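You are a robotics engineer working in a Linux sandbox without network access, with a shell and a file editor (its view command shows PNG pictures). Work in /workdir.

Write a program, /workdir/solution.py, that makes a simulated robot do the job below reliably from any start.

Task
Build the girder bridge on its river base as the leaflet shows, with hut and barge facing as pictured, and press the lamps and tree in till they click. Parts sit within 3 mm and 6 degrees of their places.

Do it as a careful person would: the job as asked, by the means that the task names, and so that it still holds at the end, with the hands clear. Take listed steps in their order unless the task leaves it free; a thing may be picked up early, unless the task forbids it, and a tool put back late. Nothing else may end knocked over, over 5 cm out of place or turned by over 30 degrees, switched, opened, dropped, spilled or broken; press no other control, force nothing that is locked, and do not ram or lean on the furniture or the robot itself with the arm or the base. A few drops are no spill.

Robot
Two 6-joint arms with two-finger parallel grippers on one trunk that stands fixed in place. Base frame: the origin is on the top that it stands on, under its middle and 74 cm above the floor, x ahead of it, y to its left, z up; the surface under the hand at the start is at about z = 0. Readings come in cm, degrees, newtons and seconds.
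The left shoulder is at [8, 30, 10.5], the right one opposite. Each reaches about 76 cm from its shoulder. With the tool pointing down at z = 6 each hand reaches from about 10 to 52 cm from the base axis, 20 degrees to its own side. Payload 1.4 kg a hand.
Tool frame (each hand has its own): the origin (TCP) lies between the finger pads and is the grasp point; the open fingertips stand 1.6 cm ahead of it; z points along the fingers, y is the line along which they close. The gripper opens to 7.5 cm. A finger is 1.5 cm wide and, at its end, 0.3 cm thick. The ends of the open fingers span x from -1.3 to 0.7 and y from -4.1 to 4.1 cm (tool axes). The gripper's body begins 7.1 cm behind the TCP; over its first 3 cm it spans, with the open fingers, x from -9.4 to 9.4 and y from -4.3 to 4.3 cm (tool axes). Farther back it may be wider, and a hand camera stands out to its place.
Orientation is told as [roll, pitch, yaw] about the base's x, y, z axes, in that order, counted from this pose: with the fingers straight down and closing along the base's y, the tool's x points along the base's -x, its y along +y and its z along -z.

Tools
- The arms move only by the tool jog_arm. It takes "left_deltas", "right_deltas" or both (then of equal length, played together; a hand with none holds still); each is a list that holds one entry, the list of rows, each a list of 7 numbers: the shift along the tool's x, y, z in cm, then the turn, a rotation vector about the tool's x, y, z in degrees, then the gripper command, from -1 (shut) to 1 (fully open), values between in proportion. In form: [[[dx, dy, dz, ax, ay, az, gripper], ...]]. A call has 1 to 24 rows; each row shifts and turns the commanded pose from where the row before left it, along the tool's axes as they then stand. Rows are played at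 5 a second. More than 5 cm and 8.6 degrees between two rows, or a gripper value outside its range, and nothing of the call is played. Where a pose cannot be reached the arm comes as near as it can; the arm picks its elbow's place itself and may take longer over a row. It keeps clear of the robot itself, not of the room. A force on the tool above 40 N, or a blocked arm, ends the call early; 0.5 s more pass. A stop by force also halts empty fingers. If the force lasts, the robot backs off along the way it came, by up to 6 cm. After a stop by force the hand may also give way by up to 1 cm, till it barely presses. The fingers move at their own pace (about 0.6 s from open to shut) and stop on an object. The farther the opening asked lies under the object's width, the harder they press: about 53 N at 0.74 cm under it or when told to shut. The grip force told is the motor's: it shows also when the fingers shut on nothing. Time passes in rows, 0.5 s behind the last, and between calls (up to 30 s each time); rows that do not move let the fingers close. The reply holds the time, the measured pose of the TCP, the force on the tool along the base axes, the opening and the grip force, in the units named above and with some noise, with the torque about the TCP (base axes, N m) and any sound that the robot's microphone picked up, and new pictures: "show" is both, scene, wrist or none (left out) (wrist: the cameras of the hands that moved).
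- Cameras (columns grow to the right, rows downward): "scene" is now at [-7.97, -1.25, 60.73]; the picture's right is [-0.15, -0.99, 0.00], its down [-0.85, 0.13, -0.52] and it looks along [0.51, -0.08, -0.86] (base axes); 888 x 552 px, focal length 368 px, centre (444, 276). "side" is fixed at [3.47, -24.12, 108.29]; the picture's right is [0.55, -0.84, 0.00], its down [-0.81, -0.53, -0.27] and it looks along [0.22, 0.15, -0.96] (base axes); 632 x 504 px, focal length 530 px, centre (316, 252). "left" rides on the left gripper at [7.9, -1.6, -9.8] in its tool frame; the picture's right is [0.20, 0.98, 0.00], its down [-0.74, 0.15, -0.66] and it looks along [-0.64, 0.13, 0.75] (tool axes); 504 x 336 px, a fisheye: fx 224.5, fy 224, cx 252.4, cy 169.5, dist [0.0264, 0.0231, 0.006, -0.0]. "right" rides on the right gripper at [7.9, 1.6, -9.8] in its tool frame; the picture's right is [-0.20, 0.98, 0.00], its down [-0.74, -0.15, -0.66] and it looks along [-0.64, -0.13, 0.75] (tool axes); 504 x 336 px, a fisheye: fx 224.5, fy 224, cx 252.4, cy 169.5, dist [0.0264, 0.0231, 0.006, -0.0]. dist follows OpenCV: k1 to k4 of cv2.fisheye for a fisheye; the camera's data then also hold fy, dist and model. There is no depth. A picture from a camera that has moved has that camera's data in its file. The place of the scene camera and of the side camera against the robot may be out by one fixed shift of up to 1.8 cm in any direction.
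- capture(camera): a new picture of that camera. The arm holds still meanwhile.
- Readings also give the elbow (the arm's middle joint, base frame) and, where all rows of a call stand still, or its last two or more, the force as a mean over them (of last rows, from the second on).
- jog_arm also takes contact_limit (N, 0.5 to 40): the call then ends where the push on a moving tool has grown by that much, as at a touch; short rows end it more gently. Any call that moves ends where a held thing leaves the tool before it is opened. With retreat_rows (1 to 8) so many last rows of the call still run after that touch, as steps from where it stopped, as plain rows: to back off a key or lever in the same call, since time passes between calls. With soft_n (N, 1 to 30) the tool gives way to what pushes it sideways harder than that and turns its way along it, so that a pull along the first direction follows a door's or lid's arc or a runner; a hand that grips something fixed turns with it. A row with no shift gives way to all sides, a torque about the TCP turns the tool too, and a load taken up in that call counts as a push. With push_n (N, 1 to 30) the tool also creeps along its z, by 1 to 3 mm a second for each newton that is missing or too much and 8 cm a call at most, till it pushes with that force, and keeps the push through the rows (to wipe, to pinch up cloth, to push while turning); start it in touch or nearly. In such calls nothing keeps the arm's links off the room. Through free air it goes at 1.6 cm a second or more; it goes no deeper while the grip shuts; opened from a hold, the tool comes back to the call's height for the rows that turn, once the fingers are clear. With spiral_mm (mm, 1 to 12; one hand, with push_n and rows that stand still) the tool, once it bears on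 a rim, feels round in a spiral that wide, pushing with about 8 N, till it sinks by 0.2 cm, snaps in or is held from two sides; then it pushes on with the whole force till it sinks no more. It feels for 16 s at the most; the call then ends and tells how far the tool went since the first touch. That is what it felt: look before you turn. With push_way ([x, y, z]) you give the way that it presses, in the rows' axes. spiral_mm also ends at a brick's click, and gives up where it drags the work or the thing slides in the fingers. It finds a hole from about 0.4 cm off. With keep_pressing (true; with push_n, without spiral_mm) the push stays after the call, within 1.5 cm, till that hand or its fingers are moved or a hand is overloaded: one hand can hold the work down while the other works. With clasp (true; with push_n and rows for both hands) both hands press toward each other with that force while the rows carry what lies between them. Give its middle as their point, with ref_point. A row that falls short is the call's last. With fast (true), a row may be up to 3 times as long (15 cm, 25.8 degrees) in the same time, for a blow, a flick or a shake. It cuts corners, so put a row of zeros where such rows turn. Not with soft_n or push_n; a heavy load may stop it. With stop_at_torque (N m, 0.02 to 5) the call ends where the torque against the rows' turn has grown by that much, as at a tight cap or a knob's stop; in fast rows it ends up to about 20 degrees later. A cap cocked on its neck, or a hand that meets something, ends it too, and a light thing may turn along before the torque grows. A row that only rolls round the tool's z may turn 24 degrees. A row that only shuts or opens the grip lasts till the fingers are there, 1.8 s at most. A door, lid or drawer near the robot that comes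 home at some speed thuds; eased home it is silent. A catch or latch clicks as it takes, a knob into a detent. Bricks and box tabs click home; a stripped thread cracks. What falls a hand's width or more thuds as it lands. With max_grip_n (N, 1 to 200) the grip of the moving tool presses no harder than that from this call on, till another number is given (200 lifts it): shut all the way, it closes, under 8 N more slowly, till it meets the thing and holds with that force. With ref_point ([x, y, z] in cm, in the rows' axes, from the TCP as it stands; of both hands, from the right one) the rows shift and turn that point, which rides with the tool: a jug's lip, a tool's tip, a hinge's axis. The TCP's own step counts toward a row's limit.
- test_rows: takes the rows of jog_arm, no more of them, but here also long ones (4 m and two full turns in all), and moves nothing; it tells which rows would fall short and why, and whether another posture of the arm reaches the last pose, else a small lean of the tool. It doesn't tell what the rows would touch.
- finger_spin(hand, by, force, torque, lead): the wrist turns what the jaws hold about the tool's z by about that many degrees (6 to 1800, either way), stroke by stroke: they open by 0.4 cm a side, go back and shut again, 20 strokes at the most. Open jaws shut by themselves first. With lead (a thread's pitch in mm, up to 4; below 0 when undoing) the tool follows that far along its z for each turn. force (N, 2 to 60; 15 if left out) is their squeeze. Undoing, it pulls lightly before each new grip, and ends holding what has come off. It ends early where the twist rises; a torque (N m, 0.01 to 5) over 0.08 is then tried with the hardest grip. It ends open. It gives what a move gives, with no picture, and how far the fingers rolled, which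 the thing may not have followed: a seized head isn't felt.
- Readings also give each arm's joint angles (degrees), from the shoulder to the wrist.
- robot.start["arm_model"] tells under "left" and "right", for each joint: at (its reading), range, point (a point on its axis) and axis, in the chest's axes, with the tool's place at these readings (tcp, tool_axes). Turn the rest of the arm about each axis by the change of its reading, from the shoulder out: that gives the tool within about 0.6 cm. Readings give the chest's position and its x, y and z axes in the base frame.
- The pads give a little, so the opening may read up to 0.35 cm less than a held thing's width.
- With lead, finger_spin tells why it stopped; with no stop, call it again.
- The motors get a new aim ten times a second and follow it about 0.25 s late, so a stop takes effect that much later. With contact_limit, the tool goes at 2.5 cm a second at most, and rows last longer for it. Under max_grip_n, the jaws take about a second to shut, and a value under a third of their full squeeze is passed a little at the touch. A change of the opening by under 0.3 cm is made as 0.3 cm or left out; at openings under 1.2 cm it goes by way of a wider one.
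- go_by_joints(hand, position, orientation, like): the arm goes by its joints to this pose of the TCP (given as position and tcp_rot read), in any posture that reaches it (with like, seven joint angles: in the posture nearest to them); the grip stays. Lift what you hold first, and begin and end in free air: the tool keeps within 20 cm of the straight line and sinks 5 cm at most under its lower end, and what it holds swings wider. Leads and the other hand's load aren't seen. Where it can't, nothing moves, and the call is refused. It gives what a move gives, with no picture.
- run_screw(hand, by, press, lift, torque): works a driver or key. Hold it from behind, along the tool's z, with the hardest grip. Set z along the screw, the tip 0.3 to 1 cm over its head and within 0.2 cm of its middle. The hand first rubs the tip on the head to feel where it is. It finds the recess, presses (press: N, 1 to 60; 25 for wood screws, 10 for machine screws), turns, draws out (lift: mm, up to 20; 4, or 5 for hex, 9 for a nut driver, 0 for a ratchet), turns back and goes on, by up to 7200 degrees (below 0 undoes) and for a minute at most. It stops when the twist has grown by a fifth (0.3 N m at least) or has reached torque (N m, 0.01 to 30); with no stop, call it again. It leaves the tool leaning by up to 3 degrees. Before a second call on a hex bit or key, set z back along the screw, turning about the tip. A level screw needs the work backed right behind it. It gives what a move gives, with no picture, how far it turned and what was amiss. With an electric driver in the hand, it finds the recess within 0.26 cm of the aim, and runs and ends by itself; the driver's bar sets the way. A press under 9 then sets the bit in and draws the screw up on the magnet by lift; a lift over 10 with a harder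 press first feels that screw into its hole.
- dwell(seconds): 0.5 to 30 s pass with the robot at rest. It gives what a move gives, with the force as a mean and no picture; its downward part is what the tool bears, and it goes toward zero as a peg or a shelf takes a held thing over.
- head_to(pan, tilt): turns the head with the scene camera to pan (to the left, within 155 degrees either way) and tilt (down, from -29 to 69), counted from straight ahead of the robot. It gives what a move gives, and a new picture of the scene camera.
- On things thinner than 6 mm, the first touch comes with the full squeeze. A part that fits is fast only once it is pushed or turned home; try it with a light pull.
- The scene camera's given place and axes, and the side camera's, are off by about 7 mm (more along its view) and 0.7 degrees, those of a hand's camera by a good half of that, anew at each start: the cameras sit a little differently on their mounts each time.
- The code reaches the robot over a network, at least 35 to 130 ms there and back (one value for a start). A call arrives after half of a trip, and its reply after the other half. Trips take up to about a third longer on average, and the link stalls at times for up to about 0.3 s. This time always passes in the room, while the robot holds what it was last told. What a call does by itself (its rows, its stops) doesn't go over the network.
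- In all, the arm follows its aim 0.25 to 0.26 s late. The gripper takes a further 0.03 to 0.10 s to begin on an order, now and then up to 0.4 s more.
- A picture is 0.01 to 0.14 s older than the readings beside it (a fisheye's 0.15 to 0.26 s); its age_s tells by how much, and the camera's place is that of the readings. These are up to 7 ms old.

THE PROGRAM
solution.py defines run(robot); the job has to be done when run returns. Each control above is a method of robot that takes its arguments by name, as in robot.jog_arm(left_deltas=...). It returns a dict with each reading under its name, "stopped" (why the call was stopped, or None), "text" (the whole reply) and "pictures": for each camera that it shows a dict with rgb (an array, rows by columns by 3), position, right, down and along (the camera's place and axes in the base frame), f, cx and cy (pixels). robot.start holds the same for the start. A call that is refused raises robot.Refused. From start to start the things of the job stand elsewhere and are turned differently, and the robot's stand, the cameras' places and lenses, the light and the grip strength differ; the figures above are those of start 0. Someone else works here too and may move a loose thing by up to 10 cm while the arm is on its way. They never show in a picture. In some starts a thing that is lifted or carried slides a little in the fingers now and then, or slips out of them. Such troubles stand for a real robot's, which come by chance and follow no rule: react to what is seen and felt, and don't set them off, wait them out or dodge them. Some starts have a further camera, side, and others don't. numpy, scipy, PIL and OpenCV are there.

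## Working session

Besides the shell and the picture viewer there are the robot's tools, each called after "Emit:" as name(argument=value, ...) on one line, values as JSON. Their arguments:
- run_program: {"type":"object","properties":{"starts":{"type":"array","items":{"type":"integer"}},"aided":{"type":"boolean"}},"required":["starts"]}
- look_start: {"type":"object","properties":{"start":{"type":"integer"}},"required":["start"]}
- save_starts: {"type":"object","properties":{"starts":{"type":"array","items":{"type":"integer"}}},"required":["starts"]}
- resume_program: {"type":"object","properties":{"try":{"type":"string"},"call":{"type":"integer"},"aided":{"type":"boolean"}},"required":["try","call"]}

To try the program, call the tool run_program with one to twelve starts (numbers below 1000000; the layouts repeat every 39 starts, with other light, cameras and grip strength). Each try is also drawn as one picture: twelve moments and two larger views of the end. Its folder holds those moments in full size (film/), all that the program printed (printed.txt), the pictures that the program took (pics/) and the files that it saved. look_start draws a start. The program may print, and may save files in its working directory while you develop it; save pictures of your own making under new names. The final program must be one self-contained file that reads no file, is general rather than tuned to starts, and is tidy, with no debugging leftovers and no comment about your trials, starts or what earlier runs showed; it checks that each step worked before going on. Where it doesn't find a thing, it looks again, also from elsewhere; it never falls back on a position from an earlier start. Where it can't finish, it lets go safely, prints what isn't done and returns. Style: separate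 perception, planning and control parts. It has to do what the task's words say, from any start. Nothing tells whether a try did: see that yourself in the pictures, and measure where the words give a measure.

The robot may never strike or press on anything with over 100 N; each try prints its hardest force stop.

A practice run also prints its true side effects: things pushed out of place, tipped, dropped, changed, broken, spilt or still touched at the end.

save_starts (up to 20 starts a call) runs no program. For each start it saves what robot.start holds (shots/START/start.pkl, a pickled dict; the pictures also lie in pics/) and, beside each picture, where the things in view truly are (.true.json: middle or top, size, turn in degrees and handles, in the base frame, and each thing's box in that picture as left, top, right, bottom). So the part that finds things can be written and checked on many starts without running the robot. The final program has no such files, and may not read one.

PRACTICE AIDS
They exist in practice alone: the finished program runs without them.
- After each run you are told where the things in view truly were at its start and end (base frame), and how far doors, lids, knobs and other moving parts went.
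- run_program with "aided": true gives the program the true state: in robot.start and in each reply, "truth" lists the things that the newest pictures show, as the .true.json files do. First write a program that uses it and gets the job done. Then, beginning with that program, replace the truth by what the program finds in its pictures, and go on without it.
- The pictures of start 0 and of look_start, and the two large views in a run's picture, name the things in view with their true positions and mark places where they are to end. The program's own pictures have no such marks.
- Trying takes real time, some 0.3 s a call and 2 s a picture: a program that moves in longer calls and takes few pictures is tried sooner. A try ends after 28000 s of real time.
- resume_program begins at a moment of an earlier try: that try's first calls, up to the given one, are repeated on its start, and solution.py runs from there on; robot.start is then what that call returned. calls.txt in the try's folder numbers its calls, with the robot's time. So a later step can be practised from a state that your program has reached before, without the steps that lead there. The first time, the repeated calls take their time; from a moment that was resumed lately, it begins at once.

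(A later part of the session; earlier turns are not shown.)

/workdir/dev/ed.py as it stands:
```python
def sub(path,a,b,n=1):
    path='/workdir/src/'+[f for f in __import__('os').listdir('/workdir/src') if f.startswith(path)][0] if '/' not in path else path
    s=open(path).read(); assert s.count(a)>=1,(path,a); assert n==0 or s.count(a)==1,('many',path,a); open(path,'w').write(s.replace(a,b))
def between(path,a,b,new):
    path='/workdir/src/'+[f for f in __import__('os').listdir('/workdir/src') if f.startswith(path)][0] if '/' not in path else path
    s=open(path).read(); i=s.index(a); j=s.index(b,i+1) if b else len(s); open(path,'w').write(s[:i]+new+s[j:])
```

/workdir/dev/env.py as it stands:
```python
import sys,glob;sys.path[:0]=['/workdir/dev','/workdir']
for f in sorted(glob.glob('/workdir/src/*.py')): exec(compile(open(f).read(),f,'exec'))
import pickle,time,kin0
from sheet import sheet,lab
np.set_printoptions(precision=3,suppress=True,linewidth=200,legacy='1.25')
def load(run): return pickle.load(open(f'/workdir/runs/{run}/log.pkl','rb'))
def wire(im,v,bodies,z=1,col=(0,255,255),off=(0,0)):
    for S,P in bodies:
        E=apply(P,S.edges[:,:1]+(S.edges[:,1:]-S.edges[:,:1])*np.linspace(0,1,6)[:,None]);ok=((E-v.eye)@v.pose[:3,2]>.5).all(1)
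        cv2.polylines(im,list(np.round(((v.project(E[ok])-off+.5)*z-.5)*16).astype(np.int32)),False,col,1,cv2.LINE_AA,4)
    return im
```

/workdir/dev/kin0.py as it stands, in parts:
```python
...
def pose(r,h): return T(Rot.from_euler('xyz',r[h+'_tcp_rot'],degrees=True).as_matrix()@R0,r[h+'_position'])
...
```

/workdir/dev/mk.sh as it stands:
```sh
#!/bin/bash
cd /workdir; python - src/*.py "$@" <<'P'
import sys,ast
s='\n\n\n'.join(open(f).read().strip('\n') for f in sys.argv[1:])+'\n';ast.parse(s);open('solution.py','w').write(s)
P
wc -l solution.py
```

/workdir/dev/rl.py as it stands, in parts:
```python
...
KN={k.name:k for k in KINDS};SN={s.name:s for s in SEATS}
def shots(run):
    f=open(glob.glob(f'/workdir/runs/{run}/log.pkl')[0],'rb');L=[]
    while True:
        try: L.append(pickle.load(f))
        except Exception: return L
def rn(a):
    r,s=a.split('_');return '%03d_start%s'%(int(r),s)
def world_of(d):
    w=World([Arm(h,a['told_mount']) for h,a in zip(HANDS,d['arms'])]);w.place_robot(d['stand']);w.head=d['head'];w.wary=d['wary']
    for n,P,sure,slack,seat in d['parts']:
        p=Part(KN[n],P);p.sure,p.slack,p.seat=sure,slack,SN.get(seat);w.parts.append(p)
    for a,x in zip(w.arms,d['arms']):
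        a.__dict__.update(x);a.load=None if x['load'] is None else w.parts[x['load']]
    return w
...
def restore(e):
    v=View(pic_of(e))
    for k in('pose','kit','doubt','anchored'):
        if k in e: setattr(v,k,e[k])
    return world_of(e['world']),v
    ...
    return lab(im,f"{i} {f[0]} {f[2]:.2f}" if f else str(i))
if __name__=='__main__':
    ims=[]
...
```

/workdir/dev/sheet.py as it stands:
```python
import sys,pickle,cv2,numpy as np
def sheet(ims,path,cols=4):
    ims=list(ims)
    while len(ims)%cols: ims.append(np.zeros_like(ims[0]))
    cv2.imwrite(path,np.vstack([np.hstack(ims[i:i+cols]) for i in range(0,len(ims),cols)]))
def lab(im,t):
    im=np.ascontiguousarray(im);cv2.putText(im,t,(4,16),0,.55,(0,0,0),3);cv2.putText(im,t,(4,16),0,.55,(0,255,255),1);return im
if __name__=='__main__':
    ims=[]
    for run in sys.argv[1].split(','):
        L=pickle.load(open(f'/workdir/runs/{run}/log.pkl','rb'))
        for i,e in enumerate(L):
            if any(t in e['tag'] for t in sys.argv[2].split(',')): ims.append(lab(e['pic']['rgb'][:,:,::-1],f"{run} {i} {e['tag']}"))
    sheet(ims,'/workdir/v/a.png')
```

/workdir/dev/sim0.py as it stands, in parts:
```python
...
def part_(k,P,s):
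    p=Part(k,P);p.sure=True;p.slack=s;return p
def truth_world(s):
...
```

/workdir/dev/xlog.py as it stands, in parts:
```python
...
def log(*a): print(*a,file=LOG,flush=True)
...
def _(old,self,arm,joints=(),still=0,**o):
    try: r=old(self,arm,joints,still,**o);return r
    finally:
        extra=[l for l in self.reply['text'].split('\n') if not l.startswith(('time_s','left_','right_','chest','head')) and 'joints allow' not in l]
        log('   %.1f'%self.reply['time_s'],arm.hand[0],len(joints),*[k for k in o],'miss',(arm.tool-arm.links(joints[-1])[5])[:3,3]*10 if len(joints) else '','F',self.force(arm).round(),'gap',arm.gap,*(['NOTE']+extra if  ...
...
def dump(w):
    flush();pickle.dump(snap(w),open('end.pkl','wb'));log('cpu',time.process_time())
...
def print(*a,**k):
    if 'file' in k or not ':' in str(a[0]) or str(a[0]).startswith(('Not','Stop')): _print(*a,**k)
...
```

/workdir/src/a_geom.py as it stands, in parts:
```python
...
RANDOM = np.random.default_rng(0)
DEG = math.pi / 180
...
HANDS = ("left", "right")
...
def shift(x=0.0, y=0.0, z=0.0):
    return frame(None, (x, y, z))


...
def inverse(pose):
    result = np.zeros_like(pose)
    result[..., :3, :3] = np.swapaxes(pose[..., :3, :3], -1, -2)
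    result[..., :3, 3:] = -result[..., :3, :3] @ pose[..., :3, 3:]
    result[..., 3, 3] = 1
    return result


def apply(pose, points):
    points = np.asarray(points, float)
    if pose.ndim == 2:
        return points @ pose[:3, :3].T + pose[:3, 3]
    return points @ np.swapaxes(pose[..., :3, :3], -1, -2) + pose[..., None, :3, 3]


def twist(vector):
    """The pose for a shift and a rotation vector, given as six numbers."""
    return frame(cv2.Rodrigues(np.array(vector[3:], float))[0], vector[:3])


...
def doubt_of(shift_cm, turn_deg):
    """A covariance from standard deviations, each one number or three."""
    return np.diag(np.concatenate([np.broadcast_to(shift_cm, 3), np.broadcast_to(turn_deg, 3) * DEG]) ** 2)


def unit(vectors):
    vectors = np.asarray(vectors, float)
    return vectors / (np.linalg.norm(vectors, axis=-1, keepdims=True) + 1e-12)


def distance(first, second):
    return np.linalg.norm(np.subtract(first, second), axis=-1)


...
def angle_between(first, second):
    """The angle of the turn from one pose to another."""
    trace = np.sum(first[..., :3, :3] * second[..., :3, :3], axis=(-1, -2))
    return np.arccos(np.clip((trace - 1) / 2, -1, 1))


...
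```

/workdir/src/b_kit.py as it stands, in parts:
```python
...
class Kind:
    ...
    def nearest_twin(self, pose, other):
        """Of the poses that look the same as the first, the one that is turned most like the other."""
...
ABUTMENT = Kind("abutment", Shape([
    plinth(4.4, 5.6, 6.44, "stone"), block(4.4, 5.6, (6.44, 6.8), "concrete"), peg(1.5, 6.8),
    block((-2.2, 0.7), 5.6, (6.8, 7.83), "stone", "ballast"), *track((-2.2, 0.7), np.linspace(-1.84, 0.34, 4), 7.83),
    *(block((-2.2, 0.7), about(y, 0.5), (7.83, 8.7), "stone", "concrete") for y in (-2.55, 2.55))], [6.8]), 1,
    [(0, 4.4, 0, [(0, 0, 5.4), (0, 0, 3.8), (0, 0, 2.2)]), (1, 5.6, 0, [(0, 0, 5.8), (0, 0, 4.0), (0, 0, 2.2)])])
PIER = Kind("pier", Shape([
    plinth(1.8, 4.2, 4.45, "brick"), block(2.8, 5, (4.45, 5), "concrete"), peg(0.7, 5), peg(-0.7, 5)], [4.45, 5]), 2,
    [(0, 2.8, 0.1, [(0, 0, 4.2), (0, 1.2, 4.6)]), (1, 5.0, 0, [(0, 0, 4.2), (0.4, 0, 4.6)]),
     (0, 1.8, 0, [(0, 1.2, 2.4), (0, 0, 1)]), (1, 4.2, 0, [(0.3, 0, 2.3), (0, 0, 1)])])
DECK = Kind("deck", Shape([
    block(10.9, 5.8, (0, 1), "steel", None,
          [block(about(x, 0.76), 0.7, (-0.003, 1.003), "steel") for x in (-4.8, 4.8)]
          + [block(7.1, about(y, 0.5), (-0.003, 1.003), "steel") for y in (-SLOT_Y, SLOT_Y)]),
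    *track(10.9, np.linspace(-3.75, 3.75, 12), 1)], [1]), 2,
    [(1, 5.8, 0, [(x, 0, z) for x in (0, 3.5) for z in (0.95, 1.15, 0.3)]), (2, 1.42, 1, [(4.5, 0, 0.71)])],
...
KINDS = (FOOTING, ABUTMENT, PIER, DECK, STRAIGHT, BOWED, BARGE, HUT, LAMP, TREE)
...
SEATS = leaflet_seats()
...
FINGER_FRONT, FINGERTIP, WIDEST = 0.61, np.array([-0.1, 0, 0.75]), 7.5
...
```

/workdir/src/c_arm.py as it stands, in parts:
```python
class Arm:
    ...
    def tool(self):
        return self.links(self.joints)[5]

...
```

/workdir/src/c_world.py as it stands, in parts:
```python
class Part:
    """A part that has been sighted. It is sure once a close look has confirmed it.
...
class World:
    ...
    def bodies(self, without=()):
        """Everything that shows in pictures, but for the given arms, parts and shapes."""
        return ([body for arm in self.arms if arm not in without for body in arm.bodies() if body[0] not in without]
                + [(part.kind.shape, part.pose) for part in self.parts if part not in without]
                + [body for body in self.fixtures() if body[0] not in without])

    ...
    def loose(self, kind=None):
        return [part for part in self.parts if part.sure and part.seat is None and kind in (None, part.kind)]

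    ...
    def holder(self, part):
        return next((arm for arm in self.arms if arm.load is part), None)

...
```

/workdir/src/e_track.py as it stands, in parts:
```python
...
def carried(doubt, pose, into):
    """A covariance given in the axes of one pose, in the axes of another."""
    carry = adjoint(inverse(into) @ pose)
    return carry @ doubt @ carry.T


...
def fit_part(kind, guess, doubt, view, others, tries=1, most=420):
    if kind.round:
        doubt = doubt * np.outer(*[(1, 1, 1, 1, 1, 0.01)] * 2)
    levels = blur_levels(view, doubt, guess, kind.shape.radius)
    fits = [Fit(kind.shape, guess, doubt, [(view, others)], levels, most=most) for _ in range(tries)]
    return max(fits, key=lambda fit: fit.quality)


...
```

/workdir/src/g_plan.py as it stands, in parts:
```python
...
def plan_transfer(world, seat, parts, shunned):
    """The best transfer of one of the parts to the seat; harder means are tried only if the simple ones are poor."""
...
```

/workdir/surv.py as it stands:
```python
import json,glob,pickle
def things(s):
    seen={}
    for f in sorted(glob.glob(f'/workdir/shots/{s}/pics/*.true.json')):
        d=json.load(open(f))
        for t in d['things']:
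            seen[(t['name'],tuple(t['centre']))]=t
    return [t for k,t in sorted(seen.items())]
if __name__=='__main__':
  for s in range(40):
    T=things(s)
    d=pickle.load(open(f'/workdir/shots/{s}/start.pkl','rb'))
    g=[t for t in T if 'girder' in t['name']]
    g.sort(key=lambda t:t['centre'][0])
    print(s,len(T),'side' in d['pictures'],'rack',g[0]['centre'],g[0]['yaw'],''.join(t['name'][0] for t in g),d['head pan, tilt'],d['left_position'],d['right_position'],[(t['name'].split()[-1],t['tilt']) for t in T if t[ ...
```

```bash
cd /workdir/dev && python - <<'E'
from ed import *
sub('b_kit','[(0, 0, 4.2), (0, 1.2, 4.6)]), (1, 5.0','[(0, 0, 4.2), (0, 1.2, 4.6), (0, 2, 4.6), (0, 2.4, 4.6)]), (1, 5.0')
sub('b_kit','''    [(0, 4.4, 0, [(0, 0, 5.4), (0, 0, 3.8), (0, 0, 2.2)]), (1, 5.6, 0, [(0, 0, 5.8), (0, 0, 4.0), (0, 0, 2.2)])])''','''    [(0, 4.4, 0, [(0, 0, 5.4), (0, 0, 3.8), (0, 0, 2.2), (0, 2, 5.8), (0, -2, 5.8)]),
     (1, 5.6, 0, [(0, 0, 5.8), (0, 0, 4.0), (0, 0, 2.2)]), (1, 5.6, 1, [(-0.75, 0, 8)])])''')
sub('/workdir/dev/t23.py','Part(','part_(')
E
cat > t38.py <<'E'
from sim0 import *
for s,k,c in((0,PIER,(9.3,-21.1)),(32,ABUTMENT,(11.2,-18.3)),(37,PIER,(12.4,-21.8)),(37,DECK,(9.7,-45.3)),(8,DECK,(11.2,15.5)),(14,PIER,(14.2,-34.7)),(18,PIER,(12.6,-43.8)),(17,DECK,(5.5,48.4)),(13,DECK,(12.6,43.3)),(4,PIER,(14.5,-36.5)))[int(sys.argv[1])::2]:
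    o=[]
    for n in range(7):
        w=truth_world(s);p=min(w.parts,key=lambda p:distance(apply(inverse(w.stand),p.centre)[:2],c))
        for q in SEATS:
            if q.kind is k: break
            x=w.loose(q.kind)[0];x.pose,x.seat=q.pose,q
        for a in w.arms: a.errors=a.USUAL+a.SPREAD*RANDOM.normal(size=24)*np.r_[0,0,[1]*22]
        T=[plan_transfer(w,q,[p],()) for q in SEATS if q.kind is k][-1];o.append(T and round(T.cost))
    print(s,k.name,o,flush=True)
E
python t38.py 0 & python t38.py 1; wait
```

```text
32 abutment [0, 0, 4, 1, 0, 1, 1]
37 deck [2, 2, 2, 3, 3, 2, 3]
0 pier [7, 7, 12, 7, 7, 10, 9]
37 pier [11, 2, 7, 1, 3, 6, 6]
8 deck [5, 5, 3, 13, 10, 3, 12]
14 pier [10, 10, 15, 9, 7, None, 10]
17 deck [2, 2, 2, 2, 2, 2, 2]
4 pier [10, 8, 12, 9, 12, 7, 8]
18 pier [11, 10, 14, 9, 11, 10, 11]
13 deck [3, 4, 5, 3, 4, 3, 3]
```

```bash
cd /workdir/dev && ./mk.sh dev/xlog.py
```

```text
2381 solution.py
```

Emit:
run_program(starts=[0,5,13,21])

```text
start 0: the program ran to its end; ended at 3654 s after 1544 calls; force stops 12, the hardest at 62 N; side effects: bridge lamp0 is still touched; picture: runs/010_start0/film.png
truly, at the start (base frame, cm): stone abutment middle [47.6, -32.6, 5.3], turned 50.0 degrees; pier footing middle [34.0, -34.6, 2.2], turned -43.0 degrees; brick pier middle [51.4, -43.9, 3.8], turned 148.0 degrees; stone abutment middle [17.7, -46.6, 4.8], turned 140.0 degrees; pier footing middle [30.4, -42.9, 2.2], turned -171.0 degrees; brick pier middle [9.3, -21.1, 3.3], turned -78.0 degrees; track deck middle [11.9, 10.5, 0.7], turned 97.0 degrees; straight girder middle [25.7, 30.2, 2.5], turned -90.0 degrees; straight girder middle [37.1, 30.2, 2.5], turned -90.0 degrees; track deck middle [27.1, -3.7, 1.6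], turned -109.0 degrees; bowed girder middle [29.5, 30.2, 3.1], turned -90.0 degrees; bowed girder middle [40.9, 30.2, 3.1], turned -90.0 degrees; track deck middle [19.8, -23.1, 1.4], turned -178.0 degrees; straight girder middle [33.3, 30.2, 2.5], turned -90.0 degrees; straight girder middle [44.7, 30.2, 2.5], turned -90.0 degrees; lineside hut middle [57.8, 32.2, 2.1], turned -62.0 degrees
truly, at the end (base frame, cm): stone abutment middle [45.2, -22.3, 6.3], turned 93.0 degrees; pier footing middle [44.2, 0.5, 3.2], turned 93.0 degrees; brick pier middle [44.2, 0.5, 6.6], turned 93.0 degrees; stone abutment middle [43.7, 12.2, 6.3], turned -87.0 degrees; pier footing middle [44.7, -10.6, 3.2], turned -87.0 degrees; brick pier middle [9.4, -20.9, 3.3], turned -76.0 degrees; track deck middle [11.9, 10.5, 0.7], turned 97.0 degrees; straight girder middle [41.7, 5.7, 10.4], turned -87.0 degrees; straight girder middle [37.4, 30.3, 2.5], turned -90.0 degrees; track deck middle [44.0, 5.9, 9.3], turned 93.0 degrees; bowed girder middle [29.8, 30.3, 3.1], turned -90.0 degrees; bowed girder middle [41.2, 30.3, 3.1], turned -90.0 degrees; track deck middle [19.7, -23.0, 1.4], turned -178.0 degrees; straight girder middle [46.3, 6.0, 10.4], turned -88.0 degrees; straight girder middle [45.0, 30.3, 2.5], turned -90.0 degrees; lineside hut middle [36.5, 11.1, 4.0], turned -87.0 degrees
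Not done: right pier, middle deck, right deck, rear right straight girder, front right straight girder, rear middle bowed girder, front middle bowed girder, left lamp, right lamp, tree

start 5: the program ran to its end; ended at 1574 s after 714 calls; force stops 0; side effects: bridge pier0 is still touched; picture: runs/010_start5/film.png
truly, at the start (base frame, cm): stone abutment middle [51.4, -1.5, 5.3], turned -81.0 degrees; pier footing middle [36.5, -0.1, 2.2], turned 64.0 degrees; brick pier middle [17.4, -19.4, 1.2], turned -10.0 degrees; stone abutment middle [33.5, -11.5, 5.3], turned -122.0 degrees; pier footing middle [44.6, -20.4, 1.3], turned 47.0 degrees; brick pier middle [48.0, -10.5, 3.8], turned -111.0 degrees; track deck middle [7.1, 51.2, 0.7], turned 99.0 degrees; straight girder middle [25.7, 60.2, 2.5], turned -90.0 degrees; straight girder middle [37.1, 60.2, 2.5], turned -90.0 degrees; track deck middle [24.9, 40.6, 1.6], turned 33.0 degrees; bowed girder middle [29.5, 60.2, 3.1], turned -90.0 degrees; bowed girder middle [40.9, 60.2, 3.1], turned -90.0 degrees; track deck middle [21.7, -5.0, 1.6], turned 168.0 degrees; straight girder middle [33.3, 60.2, 2.5], turned -90.0 degrees; straight girder middle [44.7, 60.2, 2.5], turned -90.0 degrees; lineside hut middle [27.9, 28.3, 3.0], turned 103.0 degrees
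truly, at the end (base frame, cm): stone abutment middle [44.8, 7.7, 6.3], turned 90.0 degrees; pier footing middle [44.8, 30.5, 3.2], turned 90.0 degrees; brick pier middle [8.9, -67.0, 19.8], turned 105.0 degrees; stone abutment middle [44.8, 42.3, 6.3], turned -90.0 degrees; pier footing middle [44.8, 19.5, 3.2], turned 90.0 degrees; brick pier middle [44.9, 30.6, 6.6], turned -90.0 degrees; track deck middle [7.1, 51.2, 0.7], turned 99.0 degrees; straight girder middle [25.7, 60.2, 2.5], turned -90.0 degrees; straight girder middle [37.1, 60.2, 2.5], turned -90.0 degrees; track deck middle [24.9, 40.6, 1.6], turned 33.0 degrees; bowed girder middle [29.5, 60.2, 3.1], turned -90.0 degrees; bowed girder middle [40.9, 60.2, 3.1], turned -90.0 degrees; track deck middle [21.7, -5.0, 1.6], turned 168.0 degrees; straight girder middle [33.3, 60.2, 2.5], turned -90.0 degrees; straight girder middle [44.7, 60.2, 2.5], turned -90.0 degrees; lineside hut middle [27.9, 28.3, 3.0], turned 103.0 degrees
Not done: right pier, left deck, middle deck, right deck, rear left straight girder, front left straight girder, rear right straight girder, front right straight girder, rear middle bowed girder, front middle bowed girder, barge, hut, left lamp, right lamp, tree

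start 13: the program ran to its end; ended at 2141 s after 1073 calls; force stops 1, the hardest at 55 N; side effects: bridge lamp1 is still touched; picture: runs/010_start13/film.png
truly, at the start (base frame, cm): stone abutment middle [27.1, 14.2, 5.3], turned -81.0 degrees; pier footing middle [53.4, -26.1, 1.9], turned -47.0 degrees; brick pier middle [9.6, -9.4, 2.9], turned 49.0 degrees; stone abutment middle [55.3, -12.7, 4.8], turned 76.0 degrees; pier footing middle [31.0, -28.6, 1.9], turned 0.0 degrees; brick pier middle [34.9, -15.2, 3.8], turned -165.0 degrees; track deck middle [12.6, 43.3, 0.7], turned -70.0 degrees; straight girder middle [25.7, 50.2, 2.5], turned -90.0 degrees; straight girder middle [37.1, 50.2, 2.5], turned -90.0 degrees; track deck middle [25.8, 3.1, 1.6], turned 118.0 degrees; bowed girder middle [29.5, 50.2, 3.1], turned -90.0 degrees; bowed girder middle [40.9, 50.2, 3.1], turned -90.0 degrees; track deck middle [20.7, -8.8, 1.5], turned -169.0 degrees; straight girder middle [33.3, 50.2, 2.5], turned -90.0 degrees; straight girder middle [44.7, 50.2, 2.5], turned -90.0 degrees; lineside hut middle [29.9, 36.7, 3.0], turned -17.0 degrees
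truly, at the end (base frame, cm): stone abutment middle [47.2, 46.4, 6.8], turned -91.0 degrees; pier footing middle [46.9, 24.4, 15.4], turned 89.0 degrees; brick pier middle [47.1, 36.2, 12.8], turned -91.0 degrees; stone abutment middle [46.8, 16.3, 23.8], turned 89.0 degrees; pier footing middle [47.1, 34.0, 10.0], turned -91.0 degrees; brick pier middle [47.0, 26.6, 18.2], turned -91.0 degrees; track deck middle [46.9, 23.7, 23.1], turned -91.0 degrees; straight girder middle [49.6, 43.3, 13.4], turned -90.0 degrees; straight girder middle [49.3, 24.2, 24.0], turned -91.0 degrees; track deck middle [47.1, 33.2, 17.7], turned -91.0 degrees; bowed girder middle [49.5, 34.0, 19.2], turned -91.0 degrees; bowed girder middle [44.8, 34.1, 19.2], turned -91.0 degrees; track deck middle [47.2, 42.8, 12.4], turned -90.0 degrees; straight girder middle [44.9, 43.4, 13.4], turned 90.0 degrees; straight girder middle [44.6, 24.2, 24.0], turned 89.0 degrees; lineside hut middle [39.9, 44.0, 5.3], turned -91.0 degrees
Stopped: stopped in row 13 (left hand): the force on the tool passed its limit at 55 N (the readings are from after the stop); the commanded pose is now the measured one
Not done: left lamp, right lamp, tree

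start 21: the program ran to its end; ended at 1958 s after 1089 calls; force stops 0; side effects: bridge girder0 is still touched; picture: runs/010_start21/film.png
truly, at the start (base frame, cm): stone abutment middle [60.5, -39.9, 4.4], turned 138.0 degrees; pier footing middle [28.7, -42.1, 2.2], turned 9.0 degrees; brick pier middle [18.2, -49.6, 2.9], turned 174.0 degrees; stone abutment middle [28.0, -60.4, 2.6], turned 88.0 degrees; pier footing middle [41.4, -54.5, 1.8], turned -171.0 degrees; brick pier middle [24.3, -50.7, 3.8], turned 22.0 degrees; track deck middle [18.3, 6.1, 1.3], turned 39.0 degrees; straight girder middle [25.7, 25.2, 2.5], turned -90.0 degrees; straight girder middle [37.1, 25.2, 2.5], turned -90.0 degrees; track deck middle [26.4, -7.6, 1.6], turned 25.0 degrees; bowed girder middle [29.5, 25.2, 3.1], turned -90.0 degrees; bowed girder middle [40.9, 25.2, 3.1], turned -90.0 degrees; track deck middle [24.6, -29.5, 1.6], turned -45.0 degrees; straight girder middle [33.3, 25.2, 2.5], turned -90.0 degrees; straight girder middle [44.7, 25.2, 2.5], turned -90.0 degrees; lineside hut middle [44.1, 38.2, 2.1], turned -60.0 degrees
truly, at the end (base frame, cm): stone abutment middle [44.8, 7.3, 6.3], turned -90.0 degrees; pier footing middle [44.8, -4.5, 3.2], turned 90.0 degrees; brick pier middle [44.8, -15.4, 6.6], turned 90.0 degrees; stone abutment middle [44.8, -27.3, 6.3], turned 90.0 degrees; pier footing middle [44.8, -15.5, 3.2], turned -90.0 degrees; brick pier middle [44.8, -4.4, 6.6], turned 90.0 degrees; track deck middle [44.8, -9.9, 9.3], turned -90.0 degrees; straight girder middle [10.1, -72.3, 20.6], turned 93.0 degrees; straight girder middle [37.1, 25.2, 2.5], turned -90.0 degrees; track deck middle [44.7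, -21.0, 9.3], turned -90.0 degrees; bowed girder middle [29.5, 25.2, 3.1], turned -90.0 degrees; bowed girder middle [40.9, 25.2, 3.1], turned -90.0 degrees; track deck middle [44.8, 1.1, 9.3], turned -90.0 degrees; straight girder middle [33.3, 25.2, 2.5], turned -90.0 degrees; straight girder middle [44.7, 25.2, 2.5], turned -90.0 degrees; lineside hut middle [44.1, 38.2, 2.1], turned -60.0 degrees
Not done: rear left straight girder, front left straight girder, rear right straight girder, front right straight girder, rear middle bowed girder, front middle bowed girder, barge, hut, left lamp, right lamp, tree
```

```bash
cd /workdir/dev; cat > ev.py <<'E'
"""events of a run, compressed"""
import sys,re
for a in sys.argv[1:]:
    r,s=a.split('_');print('==',a);pic=0;out=[];plan=None;last=None
    for n,l in enumerate(open('/workdir/runs/%03d_start%s/log.txt'%(int(r),s)),1):
        l=' '.join(l.split())
        if l.startswith('picture'): pic=l.split()[1]
        if l.startswith('PLAN'): plan=f'{n}: '+l[5:].replace('straight girder','sg').replace('bowed girder','bg');tries=0
        if l.startswith(('SETBACK','UNSEATED','AUDIT','RETRY','cpu')) or 'NOTE' in l:
            l=l.split('NOTE')[-1][:90]
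            if plan: print(plan);plan=None;last=None
            k=re.sub(r'[\d.]+','',l)
            if k!=last: print(f'    {n} p{pic}',l)
            last=k
E
python ev.py 10_5 10_21 | head -70
```

```text
== 10_5
170: left footing footing [ -5.5 -25.1 2.1] t0 1.1 l(t0 w5.6) l(t0 w5.6) t=210
    178 p25 SETBACK the footing is not where it was
636: right pier pier [-24.6 -44.4 1.2] t83 9.2 r(t13 w5.0) r(t13 w5.0) l(t33 w5.0) l(t50 w5.0) t=506
    650 p83 SETBACK the pier is not where it was
662: right pier pier [-24.6 -44.3 1.3] t82 9.2 r(t18 w5.0) r(t17 w5.0) l(t53 w5.0) l(t30 w5.0) t=538
    670 p86 SETBACK the pier is not where it was
682: right pier pier [-24.5 -44.3 1.2] t83 9.6 l(t23 w5.0) l(t23 w5.0) l(t33 w5.0) l(t50 w5.0) t=556
    696 p90 SETBACK the pier is not where it was
708: right pier pier [-24.5 -44.3 1.3] t83 9.7 r(t3 w4.2) r(t3 w4.2) l(t33 w5.0) l(t50 w5.0) t=588
    717 p93 SETBACK the pier is not where it was
729: right pier pier [-24.5 -44.3 1.2] t83 11.9 l(t13 w5.0) l(t13 w5.0) l(t33 w5.0) l(t50 w5.0) t=615
    738 p96 SETBACK the pier is not where it was
750: right pier pier [-24.6 -44.4 1.2] t83 10.9 r(t27 w4.2) r(t27 w4.2) l(t53 w5.0) l(t30 w5.0) t=645
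    764 p100 SETBACK the pier is not where it was
775: right pier pier [-24.6 -44.3 1.3] t82 11.7 r(t18 w5.0) r(t17 w5.0) l(t53 w5.0) l(t30 w5.0) t=673
    800 p105 SETBACK the pier is not clearly seen in the hand
813: right pier pier [-24.9 -45. 5.9] t85 8.9 held r(t16 w5.1) l(t53 w5.0) l(t30 w5.0) t=692
    826 p107 SETBACK the pier is not clearly seen in the hand
839: right pier pier [-16.7 -18.5 7.3] t83 9.0 held r(t16 w5.1) l(t53 w5.0) l(t30 w5.0) t=700
    852 p109 SETBACK the pier is not clearly seen in the hand
865: right pier pier [-16.6 -18.4 7.1] t83 8.8 held r(t16 w5.1) l(t33 w5.0) l(t50 w5.0) t=707
    878 p111 SETBACK the pier is not clearly seen in the hand
891: right pier pier [-16.6 -18.3 7.2] t84 9.9 held r(t16 w5.1) l(t23 w5.0) l(t60 w5.0) t=716
    904 p113 SETBACK the pier is not clearly seen in the hand
917: right pier pier [-26.3 -15.9 6.1] t84 9.9 held r(t16 w5.1) l(t23 w5.0) l(t60 w5.0) t=724
    930 p115 SETBACK the pier is not clearly seen in the hand
943: right pier pier [-16.4 -18.5 7.1] t84 9.9 held r(t16 w5.1) l(t23 w5.0) l(t60 w5.0) t=732
    956 p117 SETBACK the pier is not clearly seen in the hand
969: right pier pier [-26.3 -15.9 6.3] t83 10.3 held r(t16 w5.1) l(t23 w5.0) l(t60 w5.0) t=738
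    982 p119 SETBACK the pier is not clearly seen in the hand
995: None pier [-26.4 -15.9 6.2] t83 2.9 held r(t16 w5.1) t=744
    1008 p121 SETBACK the pier is not clearly seen in the hand
1021: None pier [-26.5 -16. 6.1] t84 2.9 held r(t16 w5.1) t=752
    1035 p123 SETBACK the pier is not clearly seen in the hand
1048: None pier [ 3.7 -35.8 7.2] t83 2.9 held r(t16 w5.1) t=760
    1061 p125 SETBACK the pier is not clearly seen in the hand
1074: None pier [ -3.9 -30.9 7.1] t84 2.9 held r(t16 w5.1) t=765
    1087 p127 SETBACK the pier is not clearly seen in the hand
1100: None pier [ 3.8 -35.8 7.2] t83 2.9 held r(t16 w5.1) t=772
    1113 p129 SETBACK the pier is not clearly seen in the hand
1126: None pier [-29.2 -38.4 6. ] t84 2.9 held r(t16 w5.1) t=781
    1140 p131 SETBACK the pier is not clearly seen in the hand
1153: None pier [-31.5 -28.3 6.3] t83 2.9 held r(t16 w5.1) t=789
    1167 p133 SETBACK the pier is not clearly seen in the hand
1180: None pier [ -3.9 -31. 7.1] t83 2.9 held r(t16 w5.1) t=798
    1193 p135 SETBACK the pier is not clearly seen in the hand
1206: None pier [ -4. -30.9 7.1] t83 2.9 held r(t16 w5.1) t=808
    1219 p137 SETBACK the pier is not clearly seen in the hand
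1232: None pier [-28.7 -38.5 6.3] t84 2.9 held r(t16 w5.1) t=816
    1245 p139 SETBACK the pier is not clearly seen in the hand
1258: None pier [-26.6 -15.9 6.3] t83 2.9 held r(t16 w5.1) t=825
    1272 p141 SETBACK the pier is not clearly seen in the hand
1285: None pier [ 3.4 -35.8 7.2] t83 2.9 held r(t16 w5.1) t=834
    1298 p143 SETBACK the pier is not clearly seen in the hand
1311: None pier [ -4.2 -31. 6.9] t84 2.9 held r(t16 w5.1) t=842
    1324 p145 SETBACK the pier is not clearly seen in the hand
1337: None pier [ 3.5 -35.7 7.3] t83 2.9 held r(t16 w5.1) t=849
    1350 p147 SETBACK the pier is not clearly seen in the hand
1363: None pier [-16.4 -18.5 7.1] t84 2.9 held r(t16 w5.1) t=858
    1376 p149 SETBACK the pier is not clearly seen in the hand
1389: None pier [ 3.7 -36.1 7.2] t84 2.9 held r(t16 w5.1) t=865
    1402 p151 SETBACK the pier is not clearly seen in the hand
1415: None pier [-29.2 -38.7 6.2] t83 2.9 held r(t16 w5.0) t=877
    1428 p153 SETBACK the pier is not clearly seen in the hand
1441: None pier [ -3.9 -30.8 7.1] t84 2.9 held r(t16 w5.0) t=888
    1454 p155 SETBACK the pier is not clearly seen in the hand
1467: None pier [ 3.6 -36.3 7.2] t83 2.9 held r(t16 w5.0) t=896
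    1480 p157 SETBACK the pier is not clearly seen in the hand
1493: None pier [-28.9 -38.5 6.2] t83 2.9 held r(t16 w5.0) t=905Traceback (most recent call last):
  File "/workdir/dev/ev.py", line 11, in <module>
    if plan: print(plan);plan=None;last=None
             ~~~~~^^^^^^
BrokenPipeError: [Errno 32] Broken pipe
```

```bash
cd /workdir/dev && cat > ev.py <<'E'
"""events of a run, compressed"""
import sys,re
for a in sys.argv[1:]:
    r,s=a.split('_');print('==',a);pic=0;plan='';ev={};seat='survey'
    for n,l in enumerate(open('/workdir/runs/%03d_start%s/log.txt'%(int(r),s)),1):
        l=' '.join(l.split()).replace('straight girder','sg').replace('bowed girder','bg')
        if l.startswith('picture'): pic=l.split()[1]
        if l.startswith('PLAN'): seat=' '.join(l[5:].split(' [')[0].split()[:-1])
        if l.startswith(('SETBACK','UNSEATED','AUDIT','RETRY','cpu','MOVED')) or 'NOTE' in l:
            l=l.split('NOTE')[-1].replace('SETBACK','').strip()[:70]
            if l.startswith('cpu'): l=l[:7]+f' pics {pic}'
            ev.setdefault(seat,{}).setdefault(re.sub(r'[-\d.]+|left|right','',l),[l]).append(f'{n}p{pic}')
    for seat,d in ev.items(): print(' ',seat+':','; '.join(f"{v[0]} [{' '.join(v[1:3])}{' x%d'%(len(v)-1) if len(v)>3 else ''}]" for v in d.values()))
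E
python ev.py 10_5 10_21 10_13 10_0
```

```text
== 10_5
  left footing: the footing is not where it was [178p25]
  right pier: the pier is not where it was [650p83 670p86 x6]; the pier is not clearly seen in the hand [800p105 826p107 x8]
  None: the pier is not clearly seen in the hand [1008p121 1035p123 x84]; cpu 484 pics 287 [3183p287]
== 10_21
  left footing: the footing is not where it was [258p41 283p45]
  right footing: the footing is not where it was [375p59 410p65]
  left abutment: the abutment is not where it was [485p76]
  right abutment: the abutment is not where it was [625p95 650p99 x5]
  left deck: the deck is not where it was [1044p145 1064p148]
  rear left sg: the sg is not clearly seen in the hand [1286p178 1312p180]; the sg is not where it was [1350p184 1384p188 x4]; left hand out of reach, approached as far as the arm can: row 7 (row 7 [1450p195 1465p196 x8]; out of reach [1451p195 1466p196 x8]
  front left sg: left hand out of reach, approached as far as the arm can: row 1 (row 1 [1570p203 1585p204 x14]; out of reach [1571p203 1586p204 x14]
  rear right sg: left hand out of reach, approached as far as the arm can: row 1 (row 1 [1780p217 1795p218 x14]; out of reach [1781p217 1796p218 x14]
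  front right sg: left hand out of reach, approached as far as the arm can: row 2 (row 2 [1990p231 2005p232 x13]; out of reach [1991p231 2006p232 x13]; there is no free way [2185p244]
  None: there is no free way [2199p245 2213p246 x12]; left hand out of reach, approached as far as the arm can: row 1 (row 1 [2255p249 2270p250 x68]; out of reach [2256p249 2271p250 x68]; the sg is not clearly seen in the hand [3401p327 3436p330 x18]; cpu 593 pics 378 [3955p378]
== 10_13
  left footing: the footing is not clearly seen in the hand [201p28 228p30]
  left abutment: the abutment is not clearly seen in the hand [462p54 502p57]; the abutment has slid in the fingers [523p59]
  right pier: the pier is not where it was [830p94]
  rear left sg: UNSEATED rear left sg [1138p136]
  front left sg: UNSEATED front left sg [1210p146]
  rear right sg: UNSEATED rear right sg [1274p155]
  barge: the barge is not where it was [1480p182 1501p185 x6]; the barge has slid in the fingers [1586p197]
  left lamp: the left tool went since the first touch: [0.02, 0.04, 0.0] [1832p229 1855p232 x21]; the lamp does not go in [1957p245 2187p273 x3]; the lamp is not clearly seen in the hand [1989p248 2024p251 x11]; the left tool went since the first touch: [0.16, -0.01, -0.73] heard:  [2082p259 2494p305]; heard: pop [2105p261 2578p311]
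  right lamp: the left tool went since the first touch: [0.02, 0.03, -0.01] [2792p333 2816p337 x11]; the lamp does not go in [2900p350 3060p376]; the left tool went since the first touch: [0.0, -0.01, -0.1] heard: sn [3019p370]; there is no way to bring the part there [3074p377 3087p378 x3]; the part is not to be found [3113p380 3126p381 x3]; stops so far: 1, the hardest at 55 N stopped in row 13 (left hand): th [3141p382]; stopped in row 13 (left hand): the force on the tool passed its limit  [3142p382]; cpu 224 pics 382 [3143p382]
== 10_0
  left footing: the footing is not where it was [288p52 459p90]; the footing is not clearly seen in the hand [566p106 590p109]
  right footing: the footing is not where it was [665p121]
  left pier: the pier is not where it was [896p151 921p155]
  right pier: left hand out of reach, approached as far as the arm can: row 1 (row 1 [1060p170]; out of reach [1061p170]; stops so far: 1, the hardest at 56 N stopped in row 4 (right hand): th [1092p175 1099p176 x9]; the pier does not come up [1093p175]; stops so far: 1, the hardest at 56 N [1094p175 1101p176 x120]; stopped in row 3 (right hand): the force on the tool passed its limit  [1100p176 1107p177 x10]; stops so far: 10, the hardest at 56 N stopped in row 5 (right hand): t [1155p184 1162p185 x3]; the pier has left the fingers [1169p186]; there is no free way [1216p196 1373p234]; the part is not to be found [1334p225]
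  left deck: stops so far: 12, the hardest at 62 N [1471p258 1472p258 x67]
  rear left sg: stops so far: 12, the hardest at 62 N [1651p297 1652p297 x31]; the sg is not where it was [1662p299]
  front left sg: stops so far: 12, the hardest at 62 N [1761p316 1762p316 x14]
  barge: stops so far: 12, the hardest at 62 N [1820p324 1821p324 x14]
  hut: stops so far: 12, the hardest at 62 N [1886p332 1887p332 x20]
  left lamp: stops so far: 12, the hardest at 62 N [1956p343 1957p343 x298]; the left tool went since the first touch: [0.03, 0.15, -0.73] heard: s [1987p348 2366p406 x3]; the left tool went since the first touch: [0.03, -0.02, -0.01] stops s [2017p352]; the left tool went since the first touch: [0.03, 0.0, 0.01] stops so f [2045p356 2116p367 x13]; the left tool went since the first touch: [0.94, -0.08, 0.89] heard: p [2068p359]; the left tool went since the first touch: [0.01, 0.02, 0.01] stops so  [2087p362 2398p410 x6]; the lamp does not go in [2126p368 2283p393 x7]; the left tool went since the first touch: [0.03, 0.03, -0.01] stops so [2223p384 2244p387 x24]; the lamp is not clearly seen in the hand [2481p416 2534p421]; there is no way to bring the part there [2495p417 3766p560 x4]; heard: pop stops so far: 12, the hardest at 62 N [2496p417 2714p445]; the left tool went since the first touch: [0.0, 0.05, 0.0] stops so fa [2761p452]; the part is not to be found [3781p563 3786p564 x3]; cpu 466 pics 565 [3794p565]
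```

```bash
cd /workdir/dev && sed -i "s/'chest','head'))/'chest','head','stops so far'))/" xlog.py && python rl.py 10_5:25z,83z,105z 10_21:41z,59z,76z,95z,145z,178z,184z 10_13:28z,182z
```

```text
(no output)
```

View /workdir/v/a.png

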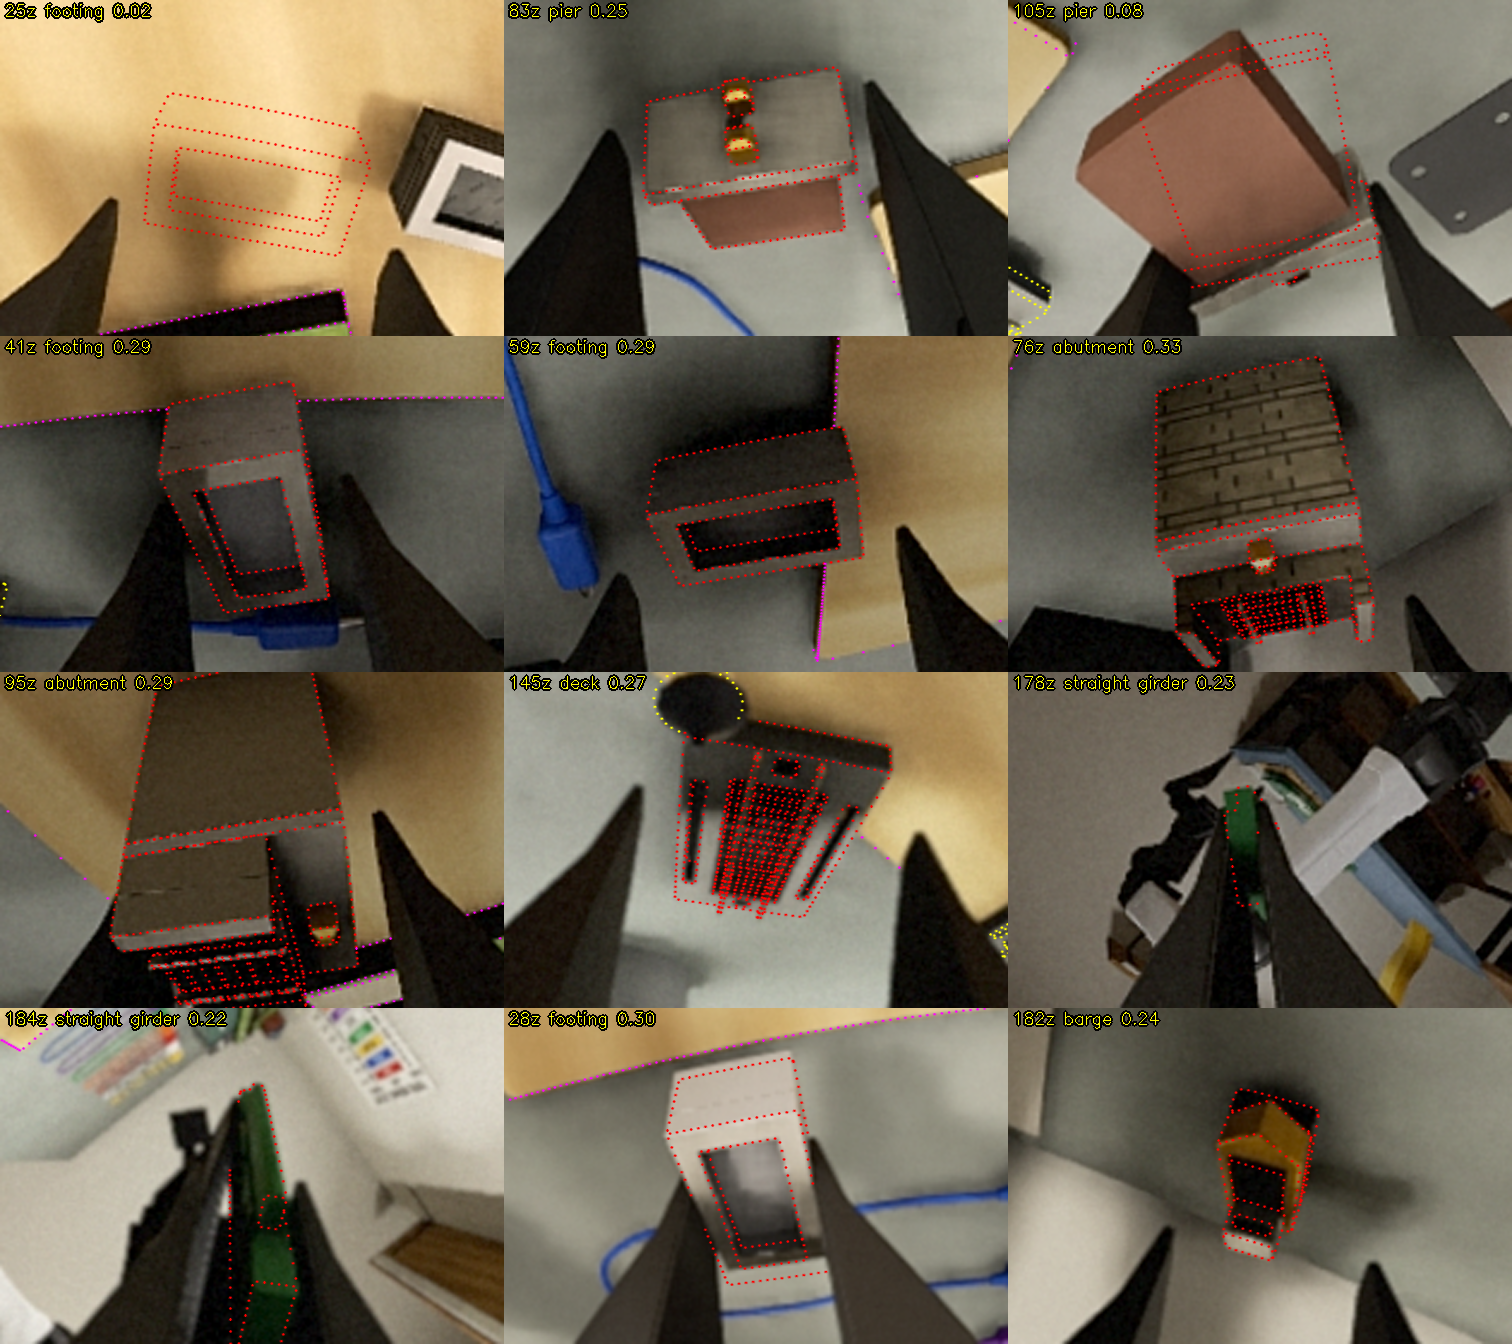

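```bash
cd /workdir/dev && cat > ds.py <<'E'
"""dataset of close views"""
from rl import *
D=[]
for r in sys.argv[1:]:
    cnt={}
    for i,e in enumerate(shots(rn(r))):
        f=[x for x in e['fits'] if x[0] in KN]
        if not f or 'world' not in e: continue
        f=max(f,key=lambda x:x[2]);w=world_of(e['world']);a=w.arms[HANDS.index(e['hand'])]
        p=min([q for q in w.parts if q.kind.name==f[0]],key=lambda q:distance(q.pose[:3,3],f[1][:3,3]))
        mode='held' if a.load is p else 'other' if w.holder(p) else 'seated' if any(distance(s.pose[:3,3],f[1][:3,3])<.6 for s in SEATS) else 'rest'
        if mode=='held' and any(distance(s.pose[:3,3],f[1][:3,3])<2.6 for s in SEATS if s.kind is p.kind): mode='insert'
        key=f[0],mode;cnt[key]=cnt.get(key,0)+1
        if cnt[key]>5 or f[2]<.17 or distance(p.centre,apply(f[1],p.kind.shape.centre))>.6 or angle_between(p.kind.nearest_twin(p.pose,f[1]),f[1])>6*DEG: continue
        D.append(dict(e=e,name=f'{r}:{i}',mode=mode,part=w.parts.index(p),pose=f[1],q=f[2]))
pickle.dump(D,open('/tmp/ds.pkl','wb'));print(len(D))
for k in KINDS: print(k.name[:8],*['%s %s'%(m,np.percentile(q,[0,20,50]).round(2)) for m in('rest','held','insert','seated','other') if (q:=[d['q'] for d in D if d['mode']==m and d['e']['world']['parts'][d['part']][0]==k.name])])
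E
python ds.py 10_0 10_5 10_13 10_21
cat > ev_fit.py <<'E'
from rl import *
import env,multiprocessing as mp
D=pickle.load(open('/tmp/ds.pkl','rb'))
def one(n):
    d=D[n];w,v=restore(d['e']);p=w.parts[d['part']];k=p.kind;B=w.bodies([p]);g=np.random.default_rng(n);env.RANDOM=np.random.default_rng(n);a=w.arms[HANDS.index(d['e']['hand'])];T=d['pose'];C=shift(*apply(T,k.shape.centre))
    if d['mode'] in('held','insert'): S=carried(doubt_of((.3,.05,.3),(1,7,1)),a.tool@shift(*FINGERTIP),T)
    else: S=carried(doubt_of((.4,.4,.12),(1.5,1.5,5)),C,T)
    err=lambda P,T:distance(apply(k.nearest_twin(P,T),k.shape.points),apply(T,k.shape.points)).max()
    F=[fit_part(k,T@twist(g.multivariate_normal(np.zeros(6),S)*.8),S,v,B) for _ in range(3)]
    f0=fit_part(k,T,S/9,v,B);bad=[]
    for _ in range(2):
        x=g.normal(size=6);G=T@twist(np.linalg.cholesky(S)@unit(x)*9);f=fit_part(k,G,S/2,v,B)
        if err(f.pose,T)>.8: bad.append(f.quality)
    return k.name,d['mode'],f0.quality,err(f0.pose,T),[err(f.pose,f0.pose) for f in F],bad,d['name']
def evaluate(label,verbose=0):
    with mp.Pool(2) as P: R=P.map(one,range(len(D)))
    q=np.array([r[2] for r in R]);b=np.array([x for r in R for x in r[5]]);E=np.array([r[4] for r in R]);th=np.percentile(q,3)
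    print(label,'good q',np.percentile(q,[1,3,10,50]).round(2),'bad q',np.percentile(b,[50,90,99]).round(2),'false pass %.3f'%np.mean(b>th),'ratio',np.percentile([x/r[2] for r in R for x in r[5]],[50,90]).round(2),'err>.2/.5: %.3f %.3f'%((E>.2).mean(),(E>.5).mean()),'med %.3f'%np.median(E),flush=True)
    if verbose:
        for k in KINDS:
            m=np.array([r[0]==k.name for r in R])
            if m.any(): print('  ',k.name[:8],np.percentile(q[m],[0,10,50]).round(2),np.percentile([x for r in R if r[0]==k.name for x in r[5]],[50,95]).round(2),'%.2f %.2f'%((E[m]>.2).mean(),(E[m]>.5).mean()))
    return R
if __name__=='__main__': t=time.time();evaluate('now',1);print(time.time()-t)
E
python ev_fit.py
```

```text
346
footing rest [0.24 0.34 0.5 ] held [0.26 0.31 0.44] insert [0.27 0.35 0.43] seated [0.47 0.52 0.54]
abutment rest [0.33 0.37 0.42] held [0.28 0.3  0.39] insert [0.26 0.33 0.36] seated [0.41 0.45 0.52]
pier rest [0.25 0.31 0.43] held [0.29 0.35 0.43] insert [0.3  0.32 0.34] seated [0.4  0.4  0.45]
deck rest [0.27 0.45 0.53] held [0.4  0.43 0.49] insert [0.37 0.4  0.44] seated [0.46 0.47 0.51]
straight rest [0.32 0.4  0.43] held [0.42 0.45 0.52] insert [0.42 0.45 0.5 ] seated [0.24 0.26 0.44] other [0.21 0.22 0.24]
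bowed gi rest [0.44 0.49 0.54] held [0.36 0.39 0.44] insert [0.37 0.4  0.41] seated [0.35 0.36 0.37]
barge rest [0.24 0.26 0.32] held [0.39 0.42 0.44] insert [0.32 0.32 0.33] seated [0.42 0.44 0.46]
hut rest [0.43 0.44 0.46] held [0.36 0.39 0.45] insert [0.33 0.41 0.43] seated [0.36 0.36 0.37]
lamp rest [0.44 0.5  0.58] held [0.35 0.43 0.49] insert [0.38 0.38 0.39]
tree
now good q [0.24 0.26 0.31 0.43] bad q [0.1  0.21 0.4 ] false pass 0.061 ratio [0.23 0.51] err>.2/.5: 0.123 0.072 med 0.026
   footing [0.24 0.29 0.44] [0.1 0.3] 0.12 0.08
   abutment [0.26 0.3  0.39] [0.1  0.19] 0.09 0.07
   pier [0.25 0.31 0.39] [0.08 0.18] 0.17 0.12
   deck [0.27 0.4  0.5 ] [0.12 0.39] 0.00 0.00
   straight [0.21 0.26 0.46] [0.1 0.3] 0.30 0.13
   bowed gi [0.35 0.37 0.42] [0.09 0.28] 0.38 0.14
   barge [0.25 0.27 0.4 ] [0.08 0.19] 0.00 0.00
   hut [0.36 0.36 0.43] [0.07 0.2 ] 0.00 0.00
   lamp [0.35 0.38 0.44] [0.1  0.23] 0.06 0.01
69.0968861579895
```

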